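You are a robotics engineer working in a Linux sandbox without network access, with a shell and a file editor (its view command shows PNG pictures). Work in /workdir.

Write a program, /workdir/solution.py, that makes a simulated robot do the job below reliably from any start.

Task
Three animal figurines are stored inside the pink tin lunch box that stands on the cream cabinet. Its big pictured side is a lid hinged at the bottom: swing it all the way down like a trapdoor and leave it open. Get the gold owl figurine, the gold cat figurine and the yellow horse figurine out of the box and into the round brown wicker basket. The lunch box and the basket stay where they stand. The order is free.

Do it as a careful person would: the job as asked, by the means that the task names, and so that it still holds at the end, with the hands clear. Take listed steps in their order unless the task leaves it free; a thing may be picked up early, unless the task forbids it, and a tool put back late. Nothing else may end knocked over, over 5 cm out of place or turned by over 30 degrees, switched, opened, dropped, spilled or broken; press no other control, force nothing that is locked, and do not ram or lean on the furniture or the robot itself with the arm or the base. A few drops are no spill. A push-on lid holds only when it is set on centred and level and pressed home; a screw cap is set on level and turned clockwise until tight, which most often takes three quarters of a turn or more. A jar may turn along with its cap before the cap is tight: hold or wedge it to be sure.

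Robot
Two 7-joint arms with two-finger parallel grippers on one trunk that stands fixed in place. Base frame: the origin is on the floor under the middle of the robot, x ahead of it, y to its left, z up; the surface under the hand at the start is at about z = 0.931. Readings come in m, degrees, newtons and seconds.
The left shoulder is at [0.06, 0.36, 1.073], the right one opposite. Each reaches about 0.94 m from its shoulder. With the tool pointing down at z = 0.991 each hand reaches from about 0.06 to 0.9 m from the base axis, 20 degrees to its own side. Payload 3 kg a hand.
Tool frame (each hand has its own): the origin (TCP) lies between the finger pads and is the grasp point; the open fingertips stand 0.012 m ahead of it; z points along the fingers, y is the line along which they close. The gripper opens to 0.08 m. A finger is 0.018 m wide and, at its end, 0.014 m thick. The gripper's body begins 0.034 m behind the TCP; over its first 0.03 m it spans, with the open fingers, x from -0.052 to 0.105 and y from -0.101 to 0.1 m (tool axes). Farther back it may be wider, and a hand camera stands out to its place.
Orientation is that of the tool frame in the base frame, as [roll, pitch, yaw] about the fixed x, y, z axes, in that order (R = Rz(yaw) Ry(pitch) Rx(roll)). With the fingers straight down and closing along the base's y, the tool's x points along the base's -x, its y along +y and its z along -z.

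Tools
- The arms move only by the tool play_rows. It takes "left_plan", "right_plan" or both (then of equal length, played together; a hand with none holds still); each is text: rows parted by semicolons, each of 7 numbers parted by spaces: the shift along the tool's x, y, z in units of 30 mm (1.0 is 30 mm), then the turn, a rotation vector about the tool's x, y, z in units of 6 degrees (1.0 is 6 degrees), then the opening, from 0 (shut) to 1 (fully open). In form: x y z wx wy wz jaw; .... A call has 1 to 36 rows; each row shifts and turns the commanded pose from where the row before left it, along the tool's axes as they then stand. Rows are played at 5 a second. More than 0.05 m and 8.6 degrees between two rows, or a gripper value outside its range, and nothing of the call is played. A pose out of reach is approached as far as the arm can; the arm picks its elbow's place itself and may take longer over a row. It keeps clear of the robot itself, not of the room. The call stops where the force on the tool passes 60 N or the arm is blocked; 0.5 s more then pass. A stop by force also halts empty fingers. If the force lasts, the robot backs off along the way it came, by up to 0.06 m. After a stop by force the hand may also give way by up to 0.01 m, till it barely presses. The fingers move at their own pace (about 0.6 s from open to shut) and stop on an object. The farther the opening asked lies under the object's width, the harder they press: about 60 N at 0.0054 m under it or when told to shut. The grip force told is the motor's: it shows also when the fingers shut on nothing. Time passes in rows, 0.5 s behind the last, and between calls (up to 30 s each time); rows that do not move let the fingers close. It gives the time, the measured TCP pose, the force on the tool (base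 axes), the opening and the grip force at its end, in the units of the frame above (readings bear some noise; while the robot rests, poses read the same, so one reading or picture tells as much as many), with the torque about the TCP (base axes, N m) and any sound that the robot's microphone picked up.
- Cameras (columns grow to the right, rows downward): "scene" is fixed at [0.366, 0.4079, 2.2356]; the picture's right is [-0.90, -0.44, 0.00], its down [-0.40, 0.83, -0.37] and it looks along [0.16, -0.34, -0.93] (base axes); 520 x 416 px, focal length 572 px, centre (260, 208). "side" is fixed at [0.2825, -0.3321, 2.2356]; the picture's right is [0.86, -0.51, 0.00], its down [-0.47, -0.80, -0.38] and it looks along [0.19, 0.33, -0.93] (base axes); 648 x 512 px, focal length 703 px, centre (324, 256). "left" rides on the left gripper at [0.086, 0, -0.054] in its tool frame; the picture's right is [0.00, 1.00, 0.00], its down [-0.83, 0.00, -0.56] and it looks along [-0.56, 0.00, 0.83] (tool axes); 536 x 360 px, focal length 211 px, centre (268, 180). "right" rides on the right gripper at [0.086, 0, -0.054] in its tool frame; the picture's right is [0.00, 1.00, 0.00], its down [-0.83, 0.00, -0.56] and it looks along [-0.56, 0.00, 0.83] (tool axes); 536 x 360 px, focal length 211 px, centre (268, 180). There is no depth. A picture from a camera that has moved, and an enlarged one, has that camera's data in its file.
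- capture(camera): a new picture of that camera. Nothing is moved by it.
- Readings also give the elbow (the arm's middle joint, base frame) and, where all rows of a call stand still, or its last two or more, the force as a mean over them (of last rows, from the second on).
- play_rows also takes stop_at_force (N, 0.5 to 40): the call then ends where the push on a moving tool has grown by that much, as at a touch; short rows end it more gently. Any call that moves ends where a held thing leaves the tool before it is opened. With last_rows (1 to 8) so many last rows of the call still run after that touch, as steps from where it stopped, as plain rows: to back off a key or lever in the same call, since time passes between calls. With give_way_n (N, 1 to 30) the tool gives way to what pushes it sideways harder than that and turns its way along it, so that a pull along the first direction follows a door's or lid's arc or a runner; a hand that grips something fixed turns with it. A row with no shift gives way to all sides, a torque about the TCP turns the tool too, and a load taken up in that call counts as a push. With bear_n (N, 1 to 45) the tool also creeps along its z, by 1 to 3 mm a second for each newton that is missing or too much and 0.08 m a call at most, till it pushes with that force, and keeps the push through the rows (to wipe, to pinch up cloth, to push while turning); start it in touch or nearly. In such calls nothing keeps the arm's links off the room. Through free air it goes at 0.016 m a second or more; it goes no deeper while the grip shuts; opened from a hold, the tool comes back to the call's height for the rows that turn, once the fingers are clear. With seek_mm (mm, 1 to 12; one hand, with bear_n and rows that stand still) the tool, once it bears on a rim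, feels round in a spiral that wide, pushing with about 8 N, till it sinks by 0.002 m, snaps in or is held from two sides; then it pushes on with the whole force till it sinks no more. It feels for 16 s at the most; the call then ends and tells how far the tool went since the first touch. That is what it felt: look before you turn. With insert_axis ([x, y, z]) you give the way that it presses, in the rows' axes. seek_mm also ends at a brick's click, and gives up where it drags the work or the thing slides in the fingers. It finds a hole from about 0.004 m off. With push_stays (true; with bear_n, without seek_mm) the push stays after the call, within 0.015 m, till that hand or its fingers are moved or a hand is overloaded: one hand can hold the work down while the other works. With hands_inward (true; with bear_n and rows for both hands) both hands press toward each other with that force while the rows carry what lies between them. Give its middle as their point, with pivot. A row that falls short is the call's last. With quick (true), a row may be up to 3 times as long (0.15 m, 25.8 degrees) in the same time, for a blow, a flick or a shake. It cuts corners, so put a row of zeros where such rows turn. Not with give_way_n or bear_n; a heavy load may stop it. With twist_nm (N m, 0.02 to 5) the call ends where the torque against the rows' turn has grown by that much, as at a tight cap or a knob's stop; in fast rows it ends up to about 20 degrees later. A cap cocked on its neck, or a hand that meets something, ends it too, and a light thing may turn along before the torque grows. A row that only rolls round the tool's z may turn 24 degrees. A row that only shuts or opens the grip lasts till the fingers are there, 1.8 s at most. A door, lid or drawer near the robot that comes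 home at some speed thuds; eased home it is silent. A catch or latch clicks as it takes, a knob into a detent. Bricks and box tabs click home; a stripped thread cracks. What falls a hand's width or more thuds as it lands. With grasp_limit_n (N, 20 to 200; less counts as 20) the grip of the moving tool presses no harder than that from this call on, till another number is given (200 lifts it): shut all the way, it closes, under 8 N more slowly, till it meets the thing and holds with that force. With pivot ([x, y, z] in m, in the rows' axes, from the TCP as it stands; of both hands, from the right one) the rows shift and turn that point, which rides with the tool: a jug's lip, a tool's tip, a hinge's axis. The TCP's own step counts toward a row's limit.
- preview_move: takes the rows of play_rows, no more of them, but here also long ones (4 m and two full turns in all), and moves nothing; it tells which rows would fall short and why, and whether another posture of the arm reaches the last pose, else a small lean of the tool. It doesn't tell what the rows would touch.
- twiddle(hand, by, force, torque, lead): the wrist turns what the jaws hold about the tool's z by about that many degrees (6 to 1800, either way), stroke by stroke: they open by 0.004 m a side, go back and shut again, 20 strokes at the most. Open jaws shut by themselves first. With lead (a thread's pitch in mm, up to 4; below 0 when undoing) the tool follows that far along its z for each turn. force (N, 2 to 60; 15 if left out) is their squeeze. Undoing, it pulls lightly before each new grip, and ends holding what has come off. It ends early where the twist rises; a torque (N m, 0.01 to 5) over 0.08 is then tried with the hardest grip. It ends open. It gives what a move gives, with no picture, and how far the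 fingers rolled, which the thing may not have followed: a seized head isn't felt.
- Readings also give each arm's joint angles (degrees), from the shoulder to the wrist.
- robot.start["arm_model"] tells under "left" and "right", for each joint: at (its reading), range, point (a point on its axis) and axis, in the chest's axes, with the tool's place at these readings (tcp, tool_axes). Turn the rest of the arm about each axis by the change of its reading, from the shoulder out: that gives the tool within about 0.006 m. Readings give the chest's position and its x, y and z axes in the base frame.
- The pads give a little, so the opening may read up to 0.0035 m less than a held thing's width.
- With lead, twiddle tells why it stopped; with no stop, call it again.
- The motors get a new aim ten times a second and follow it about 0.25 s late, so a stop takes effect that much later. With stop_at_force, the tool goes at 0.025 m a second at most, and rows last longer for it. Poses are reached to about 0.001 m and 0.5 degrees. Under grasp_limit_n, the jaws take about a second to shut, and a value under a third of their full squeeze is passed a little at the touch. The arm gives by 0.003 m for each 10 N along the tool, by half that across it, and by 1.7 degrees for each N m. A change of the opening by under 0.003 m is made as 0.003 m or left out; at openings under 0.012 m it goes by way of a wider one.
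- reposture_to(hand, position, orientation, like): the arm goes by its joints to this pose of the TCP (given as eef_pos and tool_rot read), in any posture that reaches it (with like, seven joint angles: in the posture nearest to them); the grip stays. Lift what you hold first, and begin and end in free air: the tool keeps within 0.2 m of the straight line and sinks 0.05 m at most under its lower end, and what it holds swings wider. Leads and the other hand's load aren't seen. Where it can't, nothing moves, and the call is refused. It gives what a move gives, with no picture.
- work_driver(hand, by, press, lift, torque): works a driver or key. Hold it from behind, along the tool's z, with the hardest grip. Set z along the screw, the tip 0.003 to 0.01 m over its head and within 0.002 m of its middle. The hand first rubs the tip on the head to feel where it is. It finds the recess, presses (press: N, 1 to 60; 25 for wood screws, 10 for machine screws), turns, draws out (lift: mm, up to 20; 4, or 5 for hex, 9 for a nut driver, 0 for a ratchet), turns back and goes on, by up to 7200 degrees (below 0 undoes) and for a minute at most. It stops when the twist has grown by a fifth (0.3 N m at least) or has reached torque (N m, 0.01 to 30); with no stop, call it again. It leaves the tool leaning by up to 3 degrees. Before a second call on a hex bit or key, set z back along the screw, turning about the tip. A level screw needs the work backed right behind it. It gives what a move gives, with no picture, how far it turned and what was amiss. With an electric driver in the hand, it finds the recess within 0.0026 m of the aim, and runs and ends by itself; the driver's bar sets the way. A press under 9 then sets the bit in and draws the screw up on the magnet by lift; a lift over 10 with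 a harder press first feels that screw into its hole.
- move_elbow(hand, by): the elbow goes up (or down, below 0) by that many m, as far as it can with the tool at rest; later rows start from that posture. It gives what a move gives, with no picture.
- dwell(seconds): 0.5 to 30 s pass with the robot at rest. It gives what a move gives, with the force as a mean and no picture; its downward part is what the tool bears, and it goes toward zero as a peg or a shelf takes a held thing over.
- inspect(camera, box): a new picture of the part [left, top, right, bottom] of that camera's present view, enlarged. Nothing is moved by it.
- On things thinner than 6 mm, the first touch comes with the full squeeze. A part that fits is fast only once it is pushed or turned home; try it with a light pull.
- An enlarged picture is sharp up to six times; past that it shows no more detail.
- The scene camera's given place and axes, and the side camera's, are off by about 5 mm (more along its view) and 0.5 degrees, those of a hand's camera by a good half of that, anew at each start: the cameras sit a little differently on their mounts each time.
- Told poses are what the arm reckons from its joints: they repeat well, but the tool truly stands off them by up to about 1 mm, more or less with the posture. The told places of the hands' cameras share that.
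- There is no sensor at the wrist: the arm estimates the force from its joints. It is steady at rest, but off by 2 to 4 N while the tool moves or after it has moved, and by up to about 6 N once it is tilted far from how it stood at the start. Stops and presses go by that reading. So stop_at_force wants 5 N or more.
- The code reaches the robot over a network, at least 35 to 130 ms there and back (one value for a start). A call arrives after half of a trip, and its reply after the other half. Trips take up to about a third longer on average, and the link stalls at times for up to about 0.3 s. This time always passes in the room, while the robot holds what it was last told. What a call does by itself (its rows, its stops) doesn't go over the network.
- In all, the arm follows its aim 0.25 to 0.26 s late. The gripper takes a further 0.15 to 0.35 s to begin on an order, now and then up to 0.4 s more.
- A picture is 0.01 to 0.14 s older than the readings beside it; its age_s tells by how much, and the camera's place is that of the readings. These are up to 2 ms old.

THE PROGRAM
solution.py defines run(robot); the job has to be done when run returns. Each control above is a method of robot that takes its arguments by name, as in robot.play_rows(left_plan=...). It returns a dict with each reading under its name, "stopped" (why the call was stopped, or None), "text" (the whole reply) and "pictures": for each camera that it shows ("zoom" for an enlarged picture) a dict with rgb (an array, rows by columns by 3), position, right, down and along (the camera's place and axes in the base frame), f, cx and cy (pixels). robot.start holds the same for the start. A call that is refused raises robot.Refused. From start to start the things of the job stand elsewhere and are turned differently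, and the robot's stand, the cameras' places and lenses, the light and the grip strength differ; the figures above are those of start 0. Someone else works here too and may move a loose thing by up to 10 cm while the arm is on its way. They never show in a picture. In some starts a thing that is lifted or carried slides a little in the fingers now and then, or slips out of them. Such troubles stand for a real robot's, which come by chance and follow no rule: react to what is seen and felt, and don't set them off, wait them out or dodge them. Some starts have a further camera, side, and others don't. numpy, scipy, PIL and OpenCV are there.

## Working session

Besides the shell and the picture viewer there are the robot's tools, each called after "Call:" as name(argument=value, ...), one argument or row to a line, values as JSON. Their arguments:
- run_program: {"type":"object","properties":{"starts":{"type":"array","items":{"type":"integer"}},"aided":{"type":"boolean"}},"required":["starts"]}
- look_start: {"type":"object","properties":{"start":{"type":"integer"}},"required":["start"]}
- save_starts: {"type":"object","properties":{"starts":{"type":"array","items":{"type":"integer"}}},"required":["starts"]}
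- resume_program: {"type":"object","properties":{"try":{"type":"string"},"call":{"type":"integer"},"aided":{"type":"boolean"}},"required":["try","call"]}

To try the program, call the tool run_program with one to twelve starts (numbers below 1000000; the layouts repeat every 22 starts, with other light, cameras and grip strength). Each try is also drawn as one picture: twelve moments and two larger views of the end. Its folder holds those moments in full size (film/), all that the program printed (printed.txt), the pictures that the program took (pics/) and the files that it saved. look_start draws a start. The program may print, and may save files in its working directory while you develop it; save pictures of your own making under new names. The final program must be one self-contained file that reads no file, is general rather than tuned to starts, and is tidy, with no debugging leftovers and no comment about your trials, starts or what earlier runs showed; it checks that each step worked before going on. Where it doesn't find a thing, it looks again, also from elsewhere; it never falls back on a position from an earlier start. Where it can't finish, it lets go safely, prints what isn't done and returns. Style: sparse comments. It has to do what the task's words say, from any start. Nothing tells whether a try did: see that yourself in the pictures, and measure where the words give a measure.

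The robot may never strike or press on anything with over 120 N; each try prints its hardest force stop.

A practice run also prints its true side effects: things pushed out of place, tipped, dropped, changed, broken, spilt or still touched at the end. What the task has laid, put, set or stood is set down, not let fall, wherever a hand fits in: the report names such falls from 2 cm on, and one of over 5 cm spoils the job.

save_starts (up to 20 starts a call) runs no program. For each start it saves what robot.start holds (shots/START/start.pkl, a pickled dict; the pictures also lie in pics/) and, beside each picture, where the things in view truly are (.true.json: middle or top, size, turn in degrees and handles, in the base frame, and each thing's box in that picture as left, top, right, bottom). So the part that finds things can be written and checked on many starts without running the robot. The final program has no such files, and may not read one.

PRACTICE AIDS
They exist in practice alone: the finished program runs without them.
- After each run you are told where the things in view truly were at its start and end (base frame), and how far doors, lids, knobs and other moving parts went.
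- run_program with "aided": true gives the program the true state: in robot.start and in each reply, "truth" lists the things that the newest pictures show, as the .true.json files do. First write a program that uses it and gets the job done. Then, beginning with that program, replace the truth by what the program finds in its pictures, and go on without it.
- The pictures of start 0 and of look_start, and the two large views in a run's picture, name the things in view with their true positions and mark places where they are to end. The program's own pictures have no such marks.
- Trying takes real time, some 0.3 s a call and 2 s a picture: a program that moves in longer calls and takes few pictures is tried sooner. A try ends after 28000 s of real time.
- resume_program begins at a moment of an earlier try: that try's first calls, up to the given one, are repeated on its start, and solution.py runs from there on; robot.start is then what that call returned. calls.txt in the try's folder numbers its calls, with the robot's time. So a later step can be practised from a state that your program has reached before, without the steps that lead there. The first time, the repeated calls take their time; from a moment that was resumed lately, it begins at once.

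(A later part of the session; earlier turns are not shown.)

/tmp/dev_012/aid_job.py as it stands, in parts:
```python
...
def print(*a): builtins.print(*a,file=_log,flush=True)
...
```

Call:
run_program(
  starts=[125,126,127,128,129,130,131,132,133,134,135,136],
)

```text
start 125: the program ran to its end; ended at 387 s after 248 calls; force stops 0; side effects: none; picture: runs/030_start125/film.png
truly, at the start (base frame, m): lunch box lid middle [0.617, 0.129, 1.016], turned to 7.0 degrees (shut 0.0, open 90.0); owl figurine middle [0.651, 0.194, 0.97], turned -90.0 degrees; wicker basket middle [0.547, -0.125, 0.975], turned 159.0 degrees; horse figurine middle [0.66, 0.129, 0.966], turned -90.0 degrees; cat figurine middle [0.652, 0.064, 0.973], turned -90.0 degrees; compact disc case middle [0.605, 0.559, 1.306], turned -93.0 degrees; compact disc case middle [0.605, 0.559, 1.296], turned -91.0 degrees; compact disc case middle [0.605, 0.559, 1.285], turned -87.0 degrees; compact disc case middle [0.605, 0.559, 1.275], turned -91.0 degrees; lunch box middle [0.673, 0.129, 1.029], turned -90.0 degrees; paperback book middle [0.584, 0.482, 1.053], turned 0.0 degrees; paperback book middle [0.588, 0.505, 1.053], turned 0.0 degrees; paperback book middle [0.587, 0.528, 1.053], turned 0.0 degrees; paperback book middle [0.581, 0.552, 1.053], turned 0.0 degrees; paperback book middle [0.584, 0.577, 1.053], turned 0.0 degrees; paperback book middle [0.582, 0.6, 1.053], turned 0.0 degrees
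truly, at the end (base frame, m): lunch box lid middle [0.541, 0.129, 0.932], turned to 88.2 degrees (shut 0.0, open 90.0); owl figurine middle [0.516, -0.135, 0.972], turned -129.0 degrees; wicker basket middle [0.547, -0.125, 0.975], turned 159.0 degrees; horse figurine middle [0.557, -0.097, 0.968], turned -92.0 degrees; cat figurine middle [0.569, -0.148, 0.975], turned -89.0 degrees; compact disc case middle [0.605, 0.559, 1.275], turned -91.0 degrees; compact disc case middle [0.605, 0.559, 1.285], turned -87.0 degrees; paperback book middle [0.584, 0.482, 1.053], turned 0.0 degrees; compact disc case middle [0.605, 0.559, 1.296], turned -91.0 degrees; compact disc case middle [0.605, 0.559, 1.306], turned -93.0 degrees; paperback book middle [0.588, 0.505, 1.053], turned 0.0 degrees; paperback book middle [0.587, 0.528, 1.053], turned 0.0 degrees; paperback book middle [0.581, 0.552, 1.053], turned 0.0 degrees; paperback book middle [0.584, 0.577, 1.053], turned 0.0 degrees; paperback book middle [0.582, 0.6, 1.053], turned 0.0 degrees; paperback book middle [0.585, 0.625, 1.053], turned 0.0 degrees
truly, parts that move: lunch box lid turns from 0 (shut) to 90 (open) degrees: 7 at the start, 7 to 88.2 on the way, 88.2 at the end

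start 126: the program ran to its end; ended at 426 s after 268 calls; force stops 0; side effects: none; picture: runs/030_start126/film.png
truly, at the start (base frame, m): lunch box lid middle [0.652, 0.126, 1.015], turned to 7.0 degrees (shut 0.0, open 90.0); owl figurine middle [0.687, 0.19, 0.971], turned -90.0 degrees; wicker basket middle [0.653, -0.167, 0.974], turned 17.0 degrees; horse figurine middle [0.695, 0.125, 0.967], turned -90.0 degrees; cat figurine middle [0.687, 0.06, 0.974], turned -90.0 degrees; paperback book middle [0.564, 0.479, 1.055], turned 0.0 degrees; paperback book middle [0.569, 0.502, 1.055], turned 0.0 degrees; lunch box middle [0.707, 0.125, 1.028], turned -90.0 degrees; paperback book middle [0.568, 0.525, 1.055], turned 0.0 degrees; paperback book middle [0.562, 0.549, 1.055], turned 0.0 degrees; paperback book middle [0.565, 0.574, 1.055], turned 0.0 degrees; paperback book middle [0.564, 0.597, 1.055], turned 0.0 degrees
truly, at the end (base frame, m): lunch box lid middle [0.578, 0.126, 0.933], turned to 88.2 degrees (shut 0.0, open 90.0); owl figurine middle [0.646, -0.133, 0.972], turned -91.0 degrees; wicker basket middle [0.653, -0.167, 0.974], turned 17.0 degrees; horse figurine middle [0.677, -0.166, 0.969], turned -90.0 degrees; cat figurine middle [0.644, -0.202, 0.976], turned -60.0 degrees; paperback book middle [0.564, 0.479, 1.055], turned 0.0 degrees; paperback book middle [0.569, 0.502, 1.055], turned 0.0 degrees; paperback book middle [0.568, 0.525, 1.055], turned 0.0 degrees; paperback book middle [0.562, 0.549, 1.055], turned 0.0 degrees; paperback book middle [0.565, 0.574, 1.055], turned 0.0 degrees; paperback book middle [0.564, 0.597, 1.055], turned 0.0 degrees; paperback book middle [0.566, 0.622, 1.055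], turned 0.0 degrees; paperback book middle [0.568, 0.645, 1.055], turned 0.0 degrees
truly, parts that move: lunch box lid turns from 0 (shut) to 90 (open) degrees: 7 at the start, 7 to 88.2 on the way, 88.2 at the end

start 127: the program ran to its end; ended at 710 s after 414 calls; force stops 0; side effects: none; picture: runs/030_start127/film.png
truly, at the start (base frame, m): lunch box lid middle [0.771, 0.131, 1.024], turned to 7.0 degrees (shut 0.0, open 90.0); owl figurine middle [0.803, 0.197, 0.979], turned -89.0 degrees; wicker basket middle [0.806, -0.117, 0.986], turned 44.0 degrees; horse figurine middle [0.812, 0.132, 0.975], turned -89.0 degrees; cat figurine middle [0.806, 0.067, 0.982], turned -89.0 degrees; paperback book middle [0.57, 0.542, 1.068], turned 1.0 degrees; paperback book middle [0.575, 0.565, 1.068], turned 1.0 degrees; paperback book middle [0.573, 0.588, 1.068], turned 1.0 degrees; paperback book middle [0.567, 0.611, 1.068], turned 1.0 degrees; paperback book middle [0.57, 0.636, 1.068], turned 1.0 degrees
truly, at the end (base frame, m): lunch box lid middle [0.698, 0.13, 0.943], turned to 88.2 degrees (shut 0.0, open 90.0); owl figurine middle [0.774, -0.087, 0.981], turned -74.0 degrees; wicker basket middle [0.806, -0.112, 0.986], turned 45.0 degrees; horse figurine middle [0.818, -0.097, 0.951], turned 149.0 degrees; cat figurine middle [0.823, -0.137, 0.984], turned -112.0 degrees; paperback book middle [0.57, 0.542, 1.068], turned 1.0 degrees; paperback book middle [0.575, 0.565, 1.068], turned 1.0 degrees; paperback book middle [0.573, 0.588, 1.068], turned 1.0 degrees; paperback book middle [0.567, 0.611, 1.068], turned 1.0 degrees; paperback book middle [0.57, 0.636, 1.068], turned 1.0 degrees; paperback book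 middle [0.567, 0.659, 1.068], turned 1.0 degrees; paperback book middle [0.569, 0.684, 1.068], turned 1.0 degrees; paperback book middle [0.571, 0.708, 1.068], turned 1.0 degrees
truly, parts that move: lunch box lid turns from 0 (shut) to 90 (open) degrees: 7 at the start, 7 to 88.2 on the way, 88.2 at the end

start 128: the program ran to its end; ended at 439 s after 299 calls; force stops 0; side effects: none; picture: runs/030_start128/film.png
truly, at the start (base frame, m): lunch box lid middle [0.688, 0.279, 1.009], turned to 7.0 degrees (shut 0.0, open 90.0); owl figurine middle [0.719, 0.345, 0.967], turned -87.0 degrees; wicker basket middle [0.625, -0.097, 0.971], turned 177.0 degrees; horse figurine middle [0.729, 0.281, 0.963], turned -87.0 degrees; cat figurine middle [0.726, 0.216, 0.97], turned -87.0 degrees; compact disc case middle [0.501, 0.63, 1.302], turned -91.0 degrees; compact disc case middle [0.501, 0.63, 1.292], turned -89.0 degrees; compact disc case middle [0.501, 0.63, 1.282], turned -85.0 degrees; compact disc case middle [0.501, 0.63, 1.271], turned -89.0 degrees; paperback book middle [0.483, 0.552, 1.053], turned 3.0 degrees; paperback book middle [0.487, 0.576, 1.053], turned 3.0 degrees; paperback book middle [0.484, 0.599, 1.053], turned 3.0 degrees; paperback book middle [0.477, 0.622, 1.053], turned 3.0 degrees; paperback book middle [0.48, 0.647, 1.053], turned 3.0 degrees; paperback book middle [0.477, 0.67, 1.053], turned 3.0 degrees
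truly, at the end (base frame, m): lunch box lid middle [0.615, 0.275, 0.928], turned to 88.2 degrees (shut 0.0, open 90.0); owl figurine middle [0.595, -0.07, 0.973], turned -135.0 degrees; wicker basket middle [0.625, -0.097, 0.971], turned 177.0 degrees; horse figurine middle [0.654, -0.095, 0.965], turned -107.0 degrees; cat figurine middle [0.597, -0.118, 0.972], turned -83.0 degrees; paperback book middle [0.483, 0.552, 1.053], turned 3.0 degrees; compact disc case middle [0.501, 0.63, 1.271], turned -89.0 degrees; compact disc case middle [0.501, 0.63, 1.282], turned -85.0 degrees; compact disc case middle [0.501, 0.63, 1.292], turned -89.0 degrees; compact disc case middle [0.501, 0.63, 1.302], turned -91.0 degrees; paperback book middle [0.487, 0.576, 1.053], turned 3.0 degrees; paperback book middle [0.484, 0.599, 1.053], turned 3.0 degrees; paperback book middle [0.477, 0.622, 1.053], turned 3.0 degrees; paperback book middle [0.48, 0.647, 1.053], turned 3.0 degrees; paperback book middle [0.477, 0.67, 1.053], turned 3.0 degrees; paperback book middle [0.478, 0.695, 1.053], turned 3.0 degrees
truly, parts that move: lunch box lid turns from 0 (shut) to 90 (open) degrees: 7 at the start, 7 to 88.2 on the way, 88.2 at the end

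start 129: the program ran to its end; ended at 360 s after 250 calls; force stops 0; side effects: none; picture: runs/030_start129/film.png
truly, at the start (base frame, m): lunch box lid middle [0.758, -0.327, 1.021], turned to 7.0 degrees (shut 0.0, open 90.0); owl figurine middle [0.824, -0.297, 0.977], turned -128.0 degrees; wicker basket middle [0.461, -0.486, 0.982], turned -142.0 degrees; horse figurine middle [0.79, -0.353, 0.973], turned -128.0 degrees; cat figurine middle [0.745, -0.4, 0.98], turned -128.0 degrees; paperback book middle [0.789, 0.156, 1.064], turned -38.0 degrees
truly, at the end (base frame, m): lunch box lid middle [0.7, -0.282, 0.939], turned to 88.2 degrees (shut 0.0, open 90.0); owl figurine middle [0.427, -0.468, 0.979], turned -174.0 degrees; wicker basket middle [0.461, -0.482, 0.982], turned -144.0 degrees; horse figurine middle [0.473, -0.454, 0.975], turned -130.0 degrees; cat figurine middle [0.464, -0.512, 0.983], turned -136.0 degrees
truly, parts that move: lunch box lid turns from 0 (shut) to 90 (open) degrees: 7 at the start, 7 to 88.2 on the way, 88.2 at the end

start 130: the program ran to its end; ended at 387 s after 253 calls; force stops 0; side effects: none; picture: runs/030_start130/film.png
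truly, at the start (base frame, m): lunch box lid middle [0.652, 0.189, 1.021], turned to 7.1 degrees (shut 0.0, open 90.0); owl figurine middle [0.686, 0.254, 0.977], turned -90.0 degrees; wicker basket middle [0.667, -0.104, 0.98], turned -36.0 degrees; horse figurine middle [0.694, 0.189, 0.974], turned -90.0 degrees; cat figurine middle [0.688, 0.124, 0.981], turned -90.0 degrees; compact disc case middle [0.518, 0.618, 1.306], turned -91.0 degrees; compact disc case middle [0.518, 0.618, 1.295], turned -87.0 degrees; compact disc case middle [0.518, 0.618, 1.317], turned -93.0 degrees; compact disc case middle [0.518, 0.618, 1.284], turned -91.0 degrees; paperback book middle [0.497, 0.541, 1.062], turned 0.0 degrees; paperback book middle [0.502, 0.564, 1.062], turned 0.0 degrees; paperback book middle [0.5, 0.587, 1.062], turned 0.0 degrees; paperback book middle [0.494, 0.61, 1.062], turned 0.0 degrees; paperback book middle [0.498, 0.635, 1.062], turned 0.0 degrees; lunch box middle [0.706, 0.189, 1.034], turned -90.0 degrees; paperback book middle [0.496, 0.659, 1.062], turned 0.0 degrees
truly, at the end (base frame, m): lunch box lid middle [0.579, 0.188, 0.94], turned to 88.2 degrees (shut 0.0, open 90.0); owl figurine middle [0.691, -0.08, 0.979], turned -88.0 degrees; wicker basket middle [0.666, -0.103, 0.98], turned -35.0 degrees; horse figurine middle [0.624, -0.104, 0.975], turned -91.0 degrees; cat figurine middle [0.67, -0.137, 0.982], turned -97.0 degrees; paperback book middle [0.497, 0.541, 1.062], turned 0.0 degrees; paperback book middle [0.502, 0.564, 1.062], turned 0.0 degrees; compact disc case middle [0.518, 0.618, 1.284], turned -91.0 degrees; compact disc case middle [0.518, 0.618, 1.295], turned -87.0 degrees; compact disc case middle [0.518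, 0.618, 1.306], turned -91.0 degrees; compact disc case middle [0.518, 0.618, 1.317], turned -93.0 degrees; paperback book middle [0.5, 0.587, 1.062], turned 0.0 degrees; paperback book middle [0.494, 0.61, 1.062], turned 0.0 degrees; paperback book middle [0.498, 0.635, 1.062], turned 0.0 degrees; paperback book middle [0.496, 0.659, 1.062], turned 0.0 degrees; paperback book middle [0.498, 0.684, 1.062], turned 0.0 degrees
truly, parts that move: lunch box lid turns from 0 (shut) to 90 (open) degrees: 7.1 at the start, 7.1 to 88.2 on the way, 88.2 at the end

start 131: the program ran to its end; ended at 357 s after 205 calls; force stops 0; side effects: none; picture: runs/030_start131/film.png
truly, at the start (base frame, m): lunch box lid middle [0.712, 0.062, 1.01], turned to 7.0 degrees (shut 0.0, open 90.0); owl figurine middle [0.75, 0.125, 0.969], turned -95.0 degrees; wicker basket middle [0.561, -0.225, 0.971], turned -168.0 degrees; horse figurine middle [0.753, 0.059, 0.965], turned -95.0 degrees; cat figurine middle [0.742, -0.005, 0.972], turned -95.0 degrees; paperback book middle [0.55, 0.468, 1.054], turned -5.0 degrees; paperback book middle [0.557, 0.49, 1.054], turned -5.0 degrees; paperback book middle [0.557, 0.514, 1.054], turned -5.0 degrees; lunch box middle [0.766, 0.058, 1.022], turned -95.0 degrees; paperback book middle [0.554, 0.537, 1.054], turned -5.0 degrees; paperback book middle [0.559, 0.562, 1.054], turned -5.0 degrees
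truly, at the end (base frame, m): lunch box lid middle [0.64, 0.068, 0.93], turned to 88.2 degrees (shut 0.0, open 90.0); owl figurine middle [0.55, -0.26, 0.971], turned -101.0 degrees; wicker basket middle [0.561, -0.225, 0.971], turned -168.0 degrees; horse figurine middle [0.589, -0.224, 0.967], turned -94.0 degrees; cat figurine middle [0.759, -0.017, 0.972], turned -96.0 degrees; paperback book middle [0.55, 0.468, 1.054], turned -5.0 degrees; paperback book middle [0.557, 0.49, 1.054], turned -5.0 degrees; paperback book middle [0.557, 0.514, 1.054], turned -5.0 degrees; paperback book middle [0.554, 0.537, 1.054], turned -5.0 degrees; paperback book middle [0.559, 0.562, 1.054], turned -5.0 degrees; paperback book middle [0.559, 0.585, 1.054], turned -5.0 degrees; paperback book middle [0.563, 0.61, 1.054], turned -5.0 degrees; paperback book middle [0.567, 0.633, 1.054], turned -5.0 degrees
truly, parts that move: lunch box lid turns from 0 (shut) to 90 (open) degrees: 7 at the start, 7 to 88.2 on the way, 88.2 at the end
Not done: the cat isn't in the basket (no way found to take the cat).

start 132: the program ran to its end; ended at 523 s after 333 calls; force stops 0; side effects: none; picture: runs/030_start132/film.png
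truly, at the start (base frame, m): lunch box lid middle [0.722, 0.187, 1.021], turned to 7.0 degrees (shut 0.0, open 90.0); owl figurine middle [0.759, 0.251, 0.976], turned -92.0 degrees; wicker basket middle [0.591, -0.178, 0.978], turned 177.0 degrees; horse figurine middle [0.765, 0.186, 0.972], turned -92.0 degrees; cat figurine middle [0.756, 0.121, 0.979], turned -92.0 degrees; compact disc case middle [0.562, 0.551, 1.303], turned -93.0 degrees; compact disc case middle [0.562, 0.551, 1.292], turned -89.0 degrees; compact disc case middle [0.562, 0.551, 1.281], turned -93.0 degrees; paperback book middle [0.538, 0.475, 1.064], turned -2.0 degrees; paperback book middle [0.544, 0.498, 1.064], turned -2.0 degrees; paperback book middle [0.543, 0.521, 1.064], turned -2.0 degrees; paperback book middle [0.538, 0.544, 1.064], turned -2.0 degrees; paperback book middle [0.542, 0.569, 1.064], turned -2.0 degrees; paperback book middle [0.541, 0.592, 1.064], turned -2.0 degrees; paperback book middle [0.544, 0.617, 1.064], turned -2.0 degrees
truly, at the end (base frame, m): lunch box lid middle [0.647, 0.189, 0.938], turned to 88.2 degrees (shut 0.0, open 90.0); owl figurine middle [0.587, -0.147, 0.978], turned -102.0 degrees; wicker basket middle [0.593, -0.181, 0.978], turned 179.0 degrees; horse figurine middle [0.618, -0.179, 0.974], turned -87.0 degrees; cat figurine middle [0.584, -0.217, 0.981], turned -30.0 degrees; paperback book middle [0.538, 0.475, 1.064], turned -2.0 degrees; compact disc case middle [0.562, 0.551, 1.281], turned -93.0 degrees; compact disc case middle [0.562, 0.551, 1.292], turned -89.0 degrees; compact disc case middle [0.562, 0.551, 1.303], turned -93.0 degrees; paperback book middle [0.544, 0.498, 1.064], turned -2.0 degrees; paperback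 book middle [0.543, 0.521, 1.064], turned -2.0 degrees; paperback book middle [0.538, 0.544, 1.064], turned -2.0 degrees; paperback book middle [0.542, 0.569, 1.064], turned -2.0 degrees; paperback book middle [0.541, 0.592, 1.064], turned -2.0 degrees; paperback book middle [0.544, 0.617, 1.064], turned -2.0 degrees; paperback book middle [0.546, 0.64, 1.064], turned -2.0 degrees
truly, parts that move: lunch box lid turns from 0 (shut) to 90 (open) degrees: 7 at the start, 7 to 88.2 on the way, 88.2 at the end

start 133: the program ran to its end; ended at 468 s after 295 calls; force stops 0; side effects: none; picture: runs/030_start133/film.png
truly, at the start (base frame, m): lunch box lid middle [0.695, 0.133, 1.018], turned to 7.0 degrees (shut 0.0, open 90.0); owl figurine middle [0.737, 0.194, 0.971], turned -96.0 degrees; wicker basket middle [0.615, -0.194, 0.975], turned 30.0 degrees; horse figurine middle [0.738, 0.128, 0.968], turned -96.0 degrees; cat figurine middle [0.723, 0.064, 0.974], turned -96.0 degrees; compact disc case middle [0.632, 0.572, 1.277], turned -98.0 degrees; paperback book middle [0.602, 0.498, 1.06], turned -6.0 degrees; paperback book middle [0.609, 0.521, 1.06], turned -6.0 degrees; paperback book middle [0.61, 0.544, 1.06], turned -6.0 degrees; paperback book middle [0.607, 0.567, 1.06], turned -6.0 degrees; paperback book middle [0.613, 0.592, 1.06], turned -6.0 degrees; paperback book middle [0.614, 0.615, 1.06], turned -6.0 degrees; paperback book middle [0.619, 0.64, 1.06], turned -6.0 degrees
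truly, at the end (base frame, m): lunch box lid middle [0.62, 0.141, 0.934], turned to 88.2 degrees (shut 0.0, open 90.0); owl figurine middle [0.59, -0.215, 0.973], turned -83.0 degrees; wicker basket middle [0.615, -0.194, 0.975], turned 30.0 degrees; horse figurine middle [0.623, -0.163, 0.969], turned -87.0 degrees; cat figurine middle [0.638, -0.217, 0.976], turned -106.0 degrees; paperback book middle [0.602, 0.498, 1.06], turned -6.0 degrees; paperback book middle [0.609, 0.521, 1.06], turned -6.0 degrees; compact disc case middle [0.632, 0.572, 1.277], turned -98.0 degrees; paperback book middle [0.61, 0.544, 1.06], turned -6.0 degrees; paperback book middle [0.607, 0.567, 1.06], turned -6.0 degrees; paperback book middle [0.613, 0.592, 1.06], turned -6.0 degrees; paperback book middle [0.614, 0.615, 1.06], turned -6.0 degrees
truly, parts that move: lunch box lid turns from 0 (shut) to 90 (open) degrees: 7 at the start, 7 to 88.2 on the way, 88.2 at the end

start 134: the program ran to its end; ended at 420 s after 278 calls; force stops 0; side effects: none; picture: runs/030_start134/film.png
truly, at the start (base frame, m): lunch box lid middle [0.581, 0.17, 1.016], turned to 7.0 degrees (shut 0.0, open 90.0); owl figurine middle [0.612, 0.237, 0.97], turned -86.0 degrees; wicker basket middle [0.551, -0.086, 0.975], turned -165.0 degrees; horse figurine middle [0.625, 0.173, 0.966], turned -86.0 degrees; cat figurine middle [0.622, 0.107, 0.973], turned -86.0 degrees; paperback book middle [0.527, 0.52, 1.058], turned 4.0 degrees; paperback book middle [0.53, 0.543, 1.058], turned 4.0 degrees; lunch box middle [0.638, 0.174, 1.029], turned -86.0 degrees; paperback book middle [0.527, 0.566, 1.058], turned 4.0 degrees; paperback book middle [0.52, 0.589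, 1.058], turned 4.0 degrees; paperback book middle [0.521, 0.614, 1.058], turned 4.0 degrees; paperback book middle [0.518, 0.637, 1.058], turned 4.0 degrees; paperback book middle [0.518, 0.662, 1.058], turned 4.0 degrees
truly, at the end (base frame, m): lunch box lid middle [0.506, 0.164, 0.932], turned to 88.2 degrees (shut 0.0, open 90.0); owl figurine middle [0.519, -0.11, 0.972], turned -106.0 degrees; wicker basket middle [0.548, -0.086, 0.975], turned -167.0 degrees; horse figurine middle [0.577, -0.088, 0.968], turned -83.0 degrees; cat figurine middle [0.546, -0.058, 0.975], turned -2.0 degrees; paperback book middle [0.527, 0.52, 1.058], turned 4.0 degrees; paperback book middle [0.53, 0.543, 1.058], turned 4.0 degrees; paperback book middle [0.527, 0.566, 1.058], turned 4.0 degrees; paperback book middle [0.52, 0.589, 1.058], turned 4.0 degrees; paperback book middle [0.521, 0.614, 1.058], turned 4.0 degrees; paperback book middle [0.518, 0.637, 1.058], turned 4.0 degrees; paperback book middle [0.518, 0.662, 1.058], turned 4.0 degrees; paperback book middle [0.519, 0.686, 1.058], turned 4.0 degrees
truly, parts that move: lunch box lid turns from 0 (shut) to 90 (open) degrees: 7 at the start, 7 to 88.2 on the way, 88.2 at the end

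start 135: the program ran to its end; ended at 1880 s after 1286 calls; force stops 0; side effects: none; picture: runs/030_start135/film.png
truly, at the start (base frame, m): lunch box lid middle [0.623, 0.225, 1.031], turned to 7.1 degrees (shut 0.0, open 90.0); wicker basket middle [0.823, -0.026, 0.986], turned -151.0 degrees; horse figurine middle [0.659, 0.225, 0.978], turned -90.0 degrees; cat figurine middle [0.659, 0.16, 0.985], turned -90.0 degrees; paperback book middle [0.542, 0.577, 1.071], turned 0.0 degrees; paperback book middle [0.546, 0.6, 1.071], turned 0.0 degrees; paperback book middle [0.545, 0.624, 1.071], turned 0.0 degrees; lunch box middle [0.68, 0.225, 1.045], turned -90.0 degrees; paperback book middle [0.539, 0.647, 1.071], turned 0.0 degrees
truly, at the end (base frame, m): lunch box lid middle [0.546, 0.224, 0.946], turned to 88.2 degrees (shut 0.0, open 90.0); owl figurine middle [0.82, -0.042, 0.984], turned -170.0 degrees; wicker basket middle [0.818, -0.033, 0.986], turned -154.0 degrees; horse figurine middle [0.776, -0.029, 0.98], turned -77.0 degrees; cat figurine middle [0.836, -0.079, 0.986], turned -16.0 degrees; paperback book middle [0.542, 0.577, 1.071], turned 0.0 degrees; paperback book middle [0.546, 0.6, 1.071], turned 0.0 degrees; paperback book middle [0.545, 0.624, 1.071], turned 0.0 degrees; paperback book middle [0.539, 0.647, 1.071], turned 0.0 degrees; paperback book middle [0.542, 0.672, 1.071], turned 0.0 degrees; paperback book middle [0.54, 0.695, 1.071], turned 0.0 degrees; paperback book middle [0.542, 0.72, 1.071], turned 0.0 degrees
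truly, parts that move: lunch box lid turns from 0 (shut) to 90 (open) degrees: 7.1 at the start, 7.1 to 88.2 on the way, 88.2 at the end
Not done: the cat isn't in the basket (the lunch box isn't as expected).
Not done: the owl isn't in the basket (the lunch box isn't as expected).

start 136: the program ran to its end; ended at 346 s after 216 calls; force stops 0; side effects: none; picture: runs/030_start136/film.png
truly, at the start (base frame, m): lunch box lid middle [0.767, 0.038, 1.017], turned to 7.0 degrees (shut 0.0, open 90.0); owl figurine middle [0.808, 0.1, 0.971], turned -94.0 degrees; wicker basket middle [0.761, -0.239, 0.972], turned -166.0 degrees; horse figurine middle [0.811, 0.035, 0.967], turned -94.0 degrees; cat figurine middle [0.799, -0.029, 0.974], turned -94.0 degrees; paperback book middle [0.608, 0.463, 1.052], turned -4.0 degrees; paperback book middle [0.614, 0.486, 1.052], turned -4.0 degrees; paperback book middle [0.615, 0.509, 1.052], turned -4.0 degrees; paperback book middle [0.611, 0.533, 1.052], turned -4.0 degrees; paperback book middle [0.616, 0.557, 1.052], turned -4.0 degrees; paperback book middle [0.616, 0.581, 1.052], turned -4.0 degrees
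truly, at the end (base frame, m): lunch box lid middle [0.691, 0.044, 0.932], turned to 88.2 degrees (shut 0.0, open 90.0); owl figurine middle [0.731, -0.251, 0.973], turned -95.0 degrees; wicker basket middle [0.76, -0.239, 0.972], turned -166.0 degrees; horse figurine middle [0.769, -0.209, 0.969], turned -95.0 degrees; cat figurine middle [0.783, -0.262, 0.976], turned -93.0 degrees; paperback book middle [0.608, 0.463, 1.052], turned -4.0 degrees; paperback book middle [0.614, 0.486, 1.052], turned -4.0 degrees; paperback book middle [0.615, 0.509, 1.052], turned -4.0 degrees; paperback book middle [0.611, 0.533, 1.052], turned -4.0 degrees; paperback book middle [0.616, 0.557, 1.052], turned -4.0 degrees; paperback book middle [0.616, 0.581, 1.052], turned -4.0 degrees; paperback book middle [0.62, 0.605, 1.052], turned -4.0 degrees
truly, parts that move: lunch box lid turns from 0 (shut) to 90 (open) degrees: 7 at the start, 7 to 88.2 on the way, 88.2 at the end
```

```bash
cd /workdir && ls runs/030_start135/pics | wc -l; ls runs/030_start135/pics | head -4; python - <<'EOF'
import re
L=[l.split() for l in open('/workdir/runs/030_start135/calls.txt')]
s=''
for l in L[:520]:
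    if not l[0].isdigit(): continue
    if int(l[0])%50==0: s+='\n%s(%s) '%(l[0],l[1])
    s+={'inspect':'i','play_rows':'p','reposture_to':'R','dwell':'.'}.get(l[3],'?')
print(s)
EOF
cat runs/030_start135/pics/$(ls runs/030_start135/pics | grep json | sed -n 100p); cat dev/mont.py 2>/dev/null || cat mont.py
```

```text
1128
000_left.json
000_left.png
000_right.json
000_right.png
.iiiiRRR.iiRR.iiRR.iiipppppppR.iiRRR.iiRRRRRRRp.i
50(102.5) iiippppppppppppiiiiRp.iiiippppppp.ippppppiiiiRRRRp
100(182.4) .iiiiiiR.iiRR.iiRRp.iiiippppppppppppiiiiRRp.iiiipp
150(256.0) ppppp.pppR.iiRR.iiiiR.iiRRR.iiiiiiRRRp.iii.iiiiRR.
200(336.1) iiiiRRR.iiRRR.iiRRRRRp.iiiiiippppppppppppiiiiRRRRR
250(413.1) p.iiiippppppp.ippppppiiiiR.iiRRR.iiii.iiiiRRRRRR.i
300(480.1) iRR.iiRRRRR.iiRR.iiii.iiiiRRRR.iiiiRRR.iiRRR.iiRRR
350(562.5) RR.iiRRR.iiii.iiiiRR.iiRR.iiRR.iiiiRRR.iiRR.iiRRRR
400(642.5) R.iiRRR.iiii.iiiiRRR.iiiiRRR.iiRR.iiRRRRR.iiRRR.ii
450(703.0) ii.iiiiRRR.iiiiRRR.iiRRR.iiRRRRR.iiRR.iiii.iiiiRR.
500(771.5) iiRR.iiR.iiRR.iiii.ii
{"position": [0.8087, -0.1215, 1.199], "right": [0.9975, -0.0702, -0.0002], "down": [-0.0682, -0.9684, -0.24], "along": [0.0166, 0.2395, -0.9707], "f": 211.0, "cx": 268.0, "cy": 180.0, "age_s": 0.128}import sys,cv2,numpy as np
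def mont(files,out,cols,scale=1.0):
    ims=[cv2.imread(f) if isinstance(f,str) else f for f in files]
    h=max(i.shape[0] for i in ims);w=max(i.shape[1] for i in ims)
    rows=(len(ims)+cols-1)//cols
    M=np.zeros((rows*h,cols*w,3),np.uint8)
    for k,i in enumerate(ims): M[k//cols*h:k//cols*h+i.shape[0],k%cols*w:k%cols*w+i.shape[1]]=i
    if scale!=1: M=cv2.resize(M,None,fx=scale,fy=scale,interpolation=cv2.INTER_AREA if scale<1 else cv2.INTER_CUBIC)
    cv2.imwrite(out,M)
if __name__=='__main__':
    mont(sys.argv[4:],sys.argv[1],int(sys.argv[2]),float(sys.argv[3]))
```

View /workdir/runs/030_start135/film.png

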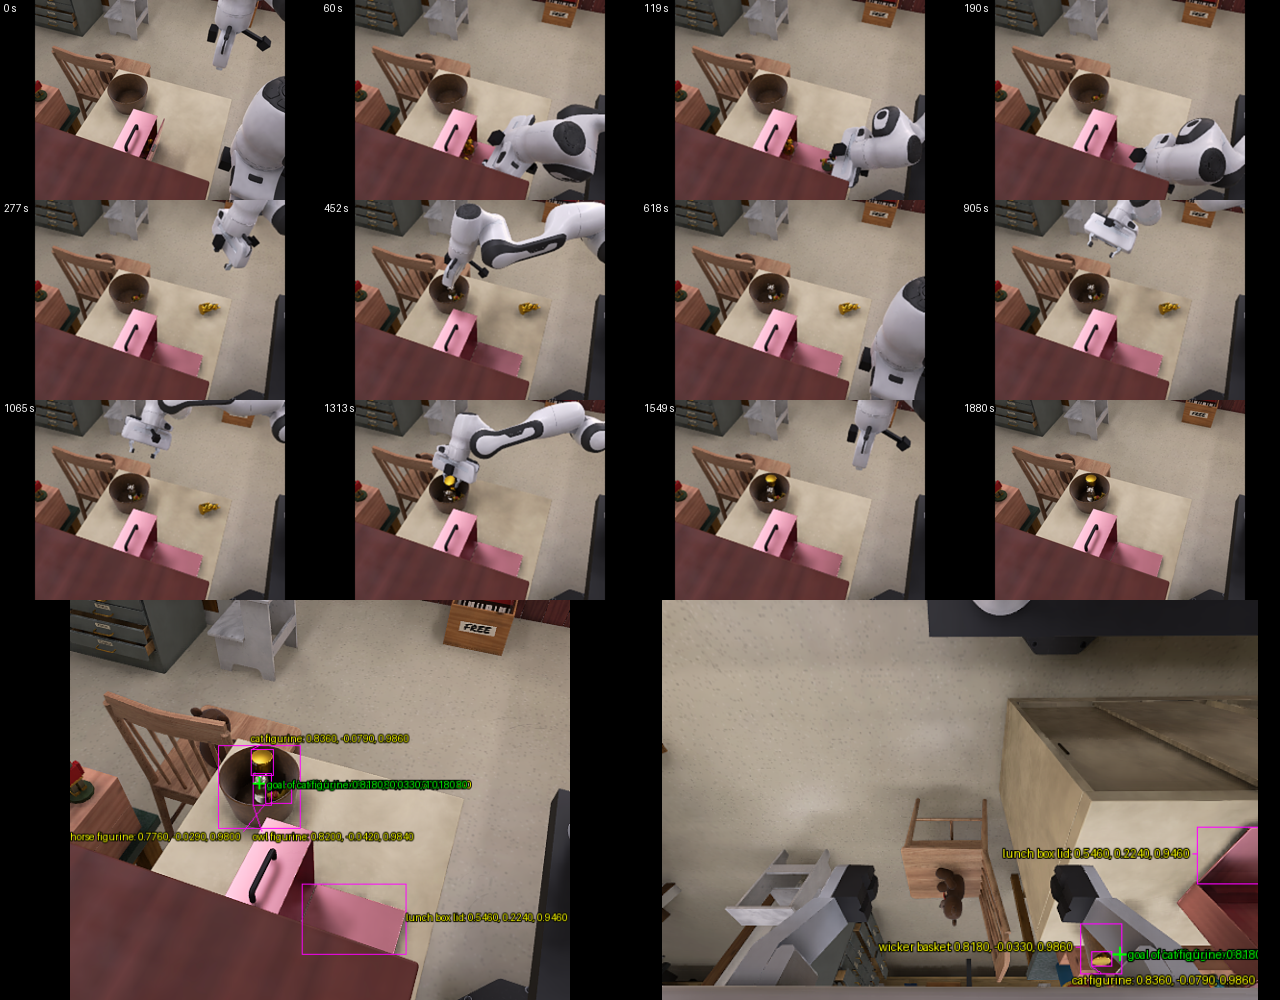

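```bash
cd /workdir && ls && ls dev && wc -l dev/p*.py && cat dev/p7_watch.py
```

```text
__pycache__
bak
build.sh
dev
mont.py
pics
runs
shots
solution.py
start0
summ.py
v
after.py
aid_common.py
aid_job.py
base0.py
e1.py
e2.py
ed.py
errs.py
grips.py
harness.py
moves.py
offs.py
p1_geometry.py
p2_arm.py
p3_room.py
p4_rig.py
p5_plan.py
p6_sight.py
p7_watch.py
p8_job.py
pics.py
shelf.py
show.py
summ.sh
t1.py
t10.py
t11.py
t12.py
t13.py
t14.py
t15.py
t16.py
t17.py
t18.py
t19.py
t2.py
t20.py
t21.py
t22.py
t23.py
t24.py
t25.py
t3.py
t3b.py
t4.py
t5.py
t6.py
t7.py
t8.py
t9.py
track.py
util.py
x_bold.py
x_close.py
x_depth.py
x_lid.py
x_resume.py
x_roll.py
   158 dev/p1_geometry.py
   136 dev/p2_arm.py
   312 dev/p3_room.py
   209 dev/p4_rig.py
   417 dev/p5_plan.py
   414 dev/p6_sight.py
   240 dev/p7_watch.py
   220 dev/p8_job.py
    15 dev/pics.py
  2121 total
# ---------------------------------------------------------------- keeping track of the room

LID_ANGLES = (5, 8, 12, 16, 20, 88)
SURE, LIKELY = 0.45, 0.3


class Watch:
    """Finds the things of the job and keeps the room up to date."""

    def __init__(self, rig):
        self.rig = rig
        self.room = Room(ROUGH_TOP)
        self.lenses = rig.robot.start["pictures"]
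        self.mount = np.linalg.inv(rig.tool("left")) @ camera_frame(self.lenses["left"])
        self.offsets = np.zeros((len(CAMERAS), 6))
        self.doubt = spread([0.004, 0.004, 0.008, 0.6, 0.6, 0.4] * 2, [0.0025, 0.0025, 0.008, 0.2, 0.2, 0.2] * 2)
        self.uncalibrated = set(HANDS)
        self.whites = {}
        self.missing = {}

    def look(self, camera, target=None, radius=None):
        """A new view; with a target, a hand camera's view of it, enlarged."""
        lens = self.lenses[camera]
        low, high = np.zeros(2), np.array(lens["rgb"].shape[1::-1])
        if target is not None:
            local = to_local(self.rig.tool(camera) @ self.mount, target)
            scale = lens["f"] / max(local[2], 0.02)
            middle = (lens["cx"], lens["cy"]) + scale * local[:2]
            low, high = np.clip(middle - scale * radius, 0, high - 60), np.clip(middle + scale * radius, 60, high)
        picture = self.rig.call("inspect", camera=camera, box=[int(side) for side in (*low, *high)])["pictures"]["zoom"]
        if target is None and camera in self.uncalibrated and self.rig.opening[camera] == FULL_OPEN:
            self.calibrate(camera, picture)
        view = View(camera, picture, self.rig.balls_before(camera))
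        view.frame = view.corrected(self.offsets[view.index])
        if self.whites.get(view.index) is None:
            top = lattice(pose(ROUGH_TOP * UP), np.arange(0.4, 0.85, 0.015), np.arange(-0.4, 0.3, 0.015))
            self.whites[view.index] = view.commonest_tone(top)
        if self.whites[view.index] is None:
            view.free[:] = 0
        else:
            view.tones -= self.whites[view.index]
        return view

    def with_cameras(self, thing, *sigmas):
        return Fit(thing, block_diag(spread(*sigmas), self.doubt), self.offsets)

    def calibrate(self, hand, picture):
        """Finds how the hand's camera sits on its mount, from where it sees the fingers."""
        fingers = self.with_cameras(Fingers(self.rig.tool(hand), self.rig.width(hand)), 0.0002)
        view = View(hand, picture, np.zeros((0, 4)))
        fit = best_fit(fingers, [view], Room(0), (0.005, 0.003, 0.002, 0.0015), 200, 0.94)
        if fit.share > 0.85:
            self.offsets, self.doubt = fit.offsets, fit.covariance[1:, 1:]
            self.uncalibrated.remove(hand)

    def align(self, view):
        """Finds how a fixed camera sits on its mount, from where it sees the box."""
        prior = self.with_cameras(self.room.box, 0.001, 0.001, 0.001, 0.2, 0.003, 0.5)
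        fit = best_fit(prior, [view], self.room, MEDIUM, 40, 0.9)
        if fit.share > 0.6 and fit.count > 25:
            self.offsets = fit.offsets
        view.frame = view.corrected(self.offsets[view.index])

    def take_box(self, fits, views, least):
        fit = max((fit for fit in fits if fit.thing.angle > 2.5), key=MERIT, default=None)
        if not fit or fit.share < least:
            raise Astray("the lunch box wasn't found")
        for view in views:
            view.frame = view.corrected(fit.offsets[view.index])
        self.room.move_box(fit.thing)
        return fit

    def find_box(self, views):
        bare = Room(self.room.table)
        guess = guess_box(views, self.room)
        rough = best_fit(Fit(guess, spread(0.02, 0.02, 0.007, 8, 0.01, 0.01)), views, bare, WIDE, 8).thing
        self.take_box([fit_edges(self.with_cameras(replace(rough, angle=angle), 0.03, 0.03, 0.01, 8, 0.03, 2),
                                 views, bare, NARROW) for angle in LID_ANGLES], views, 0.4)

    def measure_box(self, close, views, least):
        box, fits = self.room.box, []
        for angle in sorted(LID_ANGLES, key=lambda angle: abs(angle - box.angle)):
            prior = self.with_cameras(replace(box, angle=angle), 0.015, 0.015, 0.007, 3, 0.02, 2)
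            fits.append(best_fit(prior, close, self.room, MEDIUM, 10, 0.82))
            if fits[-1].share > 0.82 and fits[-1].thing.angle > 2.5:
                break
        self.offsets = self.take_box(fits, views, least).offsets

    def find_basket(self, views, least=0.45):
        fits = []
        for guess in guess_baskets(views, self.room):
            prior = Fit(guess, spread(0.02, 0.02, 0.003, 0.004))
            fits.append(best_fit(prior, views, self.room, (0.02, 0.012, 0.006, 0.004), 8, 0.75))
            if fits[-1].merit > 0.6:
                break
        fit = max(fits, key=MERIT)
        if fit.merit < least:
            raise Astray("the basket wasn't found")
        self.room.move_basket(fit.thing)

    def find_furniture(self, views):
        steep = [view for view in views if CAMERAS[view.index] in HANDS or view.frame[2, 2] < -0.75]
        frame = shifted(self.room.box.frame, -Box.HINGE * UP)
        self.room.shelf, self.room.top, self.room.edges = find_shelf(steep, frame), frame, find_top(steep, frame)

    def survey(self):
        """Finds box, basket and furniture from afar, then measures the box from close by."""
        room, first_time = self.room, not (self.missing or self.room.figures)
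        self.rig.settle()
        far = [self.look(camera) for camera in self.lenses]
        if first_time:
            room.box, room.table = None, ROUGH_TOP
        self.find_box(far)
        if first_time:
            self.find_furniture(far)
        self.find_basket(far, 0.25)
        wide, close = self.two_views(room.box.point(-0.03, 0, 0.1), 0.17, 50)
        try:
            self.measure_box(close, far + wide, 0.78)
        except Astray:
            self.find_box(wide)
            self.measure_box(close, far + wide, 0.65)
        for view in far:
            if CAMERAS[view.index] not in HANDS:
                self.align(view)
        self.find_basket(far + wide)
        if first_time:
            self.find_furniture(far)
            self.missing = {name: Figure(name, pose(room.box.point(0.03, 0, 0))) for name in SHAPES}

    def two_views(self, target, radius, elevation):
        """Wide and enlarged views of the target from two sides."""
        hand, postures = plan_views(self.rig, self.room, self.mount, target, radius, elevation)
        wide, close = [], []
        for posture in postures:
            self.rig.bring(self.room, hand, posture)
            self.rig.settle()
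            wide.append(self.look(hand))
            close.append(self.look(hand, target, radius))
        return wide, close

    def far_views(self):
        return [self.look(camera) for camera in self.lenses if camera not in HANDS]

    def track(self, thing, middle, play, views):
        """Fits a thing anew, with the fixed cameras' help if the views leave doubt. Returns the fit and the views."""
        fit = refit(thing, play, [view for view in views if norm(view.eye - middle) < 0.4], self.room)
        if fit.merit < 0.55:
            views = views + self.far_views()
            fit = refit(thing, play, views, self.room)
        return fit, views

    def check_box(self, views):
        room, play = self.room, spread(0.008, 0.005, 0.0005, 2, 0.001, 1)
        fit, views = self.track(room.box, room.box.point(0, 0, 0.08), play, views)
        if fit.count < 25:
            return
        if fit.share < 0.7:
            swung = max((fit_edges(Fit(replace(room.box, angle=angle), play), views, room, NARROW)
                         for angle in range(8, 89, 8)), key=MERIT)
            fit = swung if swung.merit > fit.merit + 0.15 else fit
        if fit.share < 0.55:
            raise Astray("the lunch box isn't as expected")
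        room.move_box(fit.thing)

    def check_basket(self, views):
        basket = self.room.basket
        fit, views = self.track(basket, basket.foot + basket.height * UP, spread(0.012, 0.012, 0.001, 0.001), views)
        if fit.share > 0.5:
            self.room.move_basket(fit.thing)
        elif fit.count > 25:
            self.find_basket(views)

    def check(self, views):
        self.check_box(views)
        self.check_basket(views)

    def glance(self, hand):
        self.rig.settle()
        return [self.look(hand)]

    def lose(self, name):
        self.missing[name] = self.room.figures.pop(name)

    def regain(self, figure):
        self.room.figures[figure.name] = figure
        del self.missing[figure.name]

    def compare(self, figure, views, play):
        maps = [clues(view, figure.name, self.room, figure.middle) for view in views]
        return refine_figure(figure, views, maps, self.room, play)

    def examine(self, place, radius, hint=None):
        """Checks the figurines known at a place and looks for the missing ones. Returns the doubtful finds."""
        room, doubtful = self.room, []
        target, near = np.append(place[:2], room.table + 0.045), radius < 0.12
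        try:
            wide, close = self.two_views(target, radius, 68 if room.basket.covers(place) else 25 if near else 50)
        except Stuck:
            return []
        self.check(wide)
        for name, figure in list(room.figures.items()):
            if norm(figure.middle - target) < radius and in_sight(figure, close, room):
                score, seen = self.compare(figure, close, 0.004)
                if score < LIKELY:
                    self.lose(name)
                elif near:
                    room.figures[name] = seen
        for name, last in sorted(self.missing.items()):
            score, figure = find_figure(hint if hint and hint.name == name else last, close, room, target, radius)
            if near and score > (LIKELY if room.basket.holds(last) and room.basket.holds(figure) else SURE):
                self.regain(figure)
            elif score > LIKELY:
                doubtful.append((score, figure))
        return doubtful

    def search(self, name):
        """Looks for a missing figurine where it was last, then in the basket, in the box and all over the top."""
        room, last, doubtful = self.room, self.missing[name], []
        front, back, right = room.edges
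        zones = lattice(room.top, np.linspace(front, back, 5)[1::2], np.linspace(right, 0.2, 5)[1::2]).reshape(-1, 3)
        places = [(room.box.point(0.02, 0, 0), 0.11), (room.basket.foot, 0.09)]
        places.sort(key=lambda place: norm(place[0] - last.middle))
        places.insert(int(room.box.holds(last) or room.basket.covers(last.middle)), (last.middle, 0.19))
        places += [(zone, 0.22) for zone in zones[np.argsort(norm(zones - last.middle))]]
        if room.basket.holds(last):
            # Unless it shows beside the basket, it lies hidden under the others.
            places, doubtful = places[:2], [(SURE, last)]
        for place, radius in places:
            for _, hint in self.examine(place, radius):
                if hint.name == name:
                    doubtful += [(score, figure) for score, figure in self.examine(hint.middle, 0.08, hint)
                                 if figure.name == name and norm(figure.middle - hint.middle) < 0.015]
            if name in room.figures:
                return
        if not doubtful:
            raise Stuck(f"the {name} wasn't found")
        self.regain(max(doubtful, key=SCORE)[1])
```

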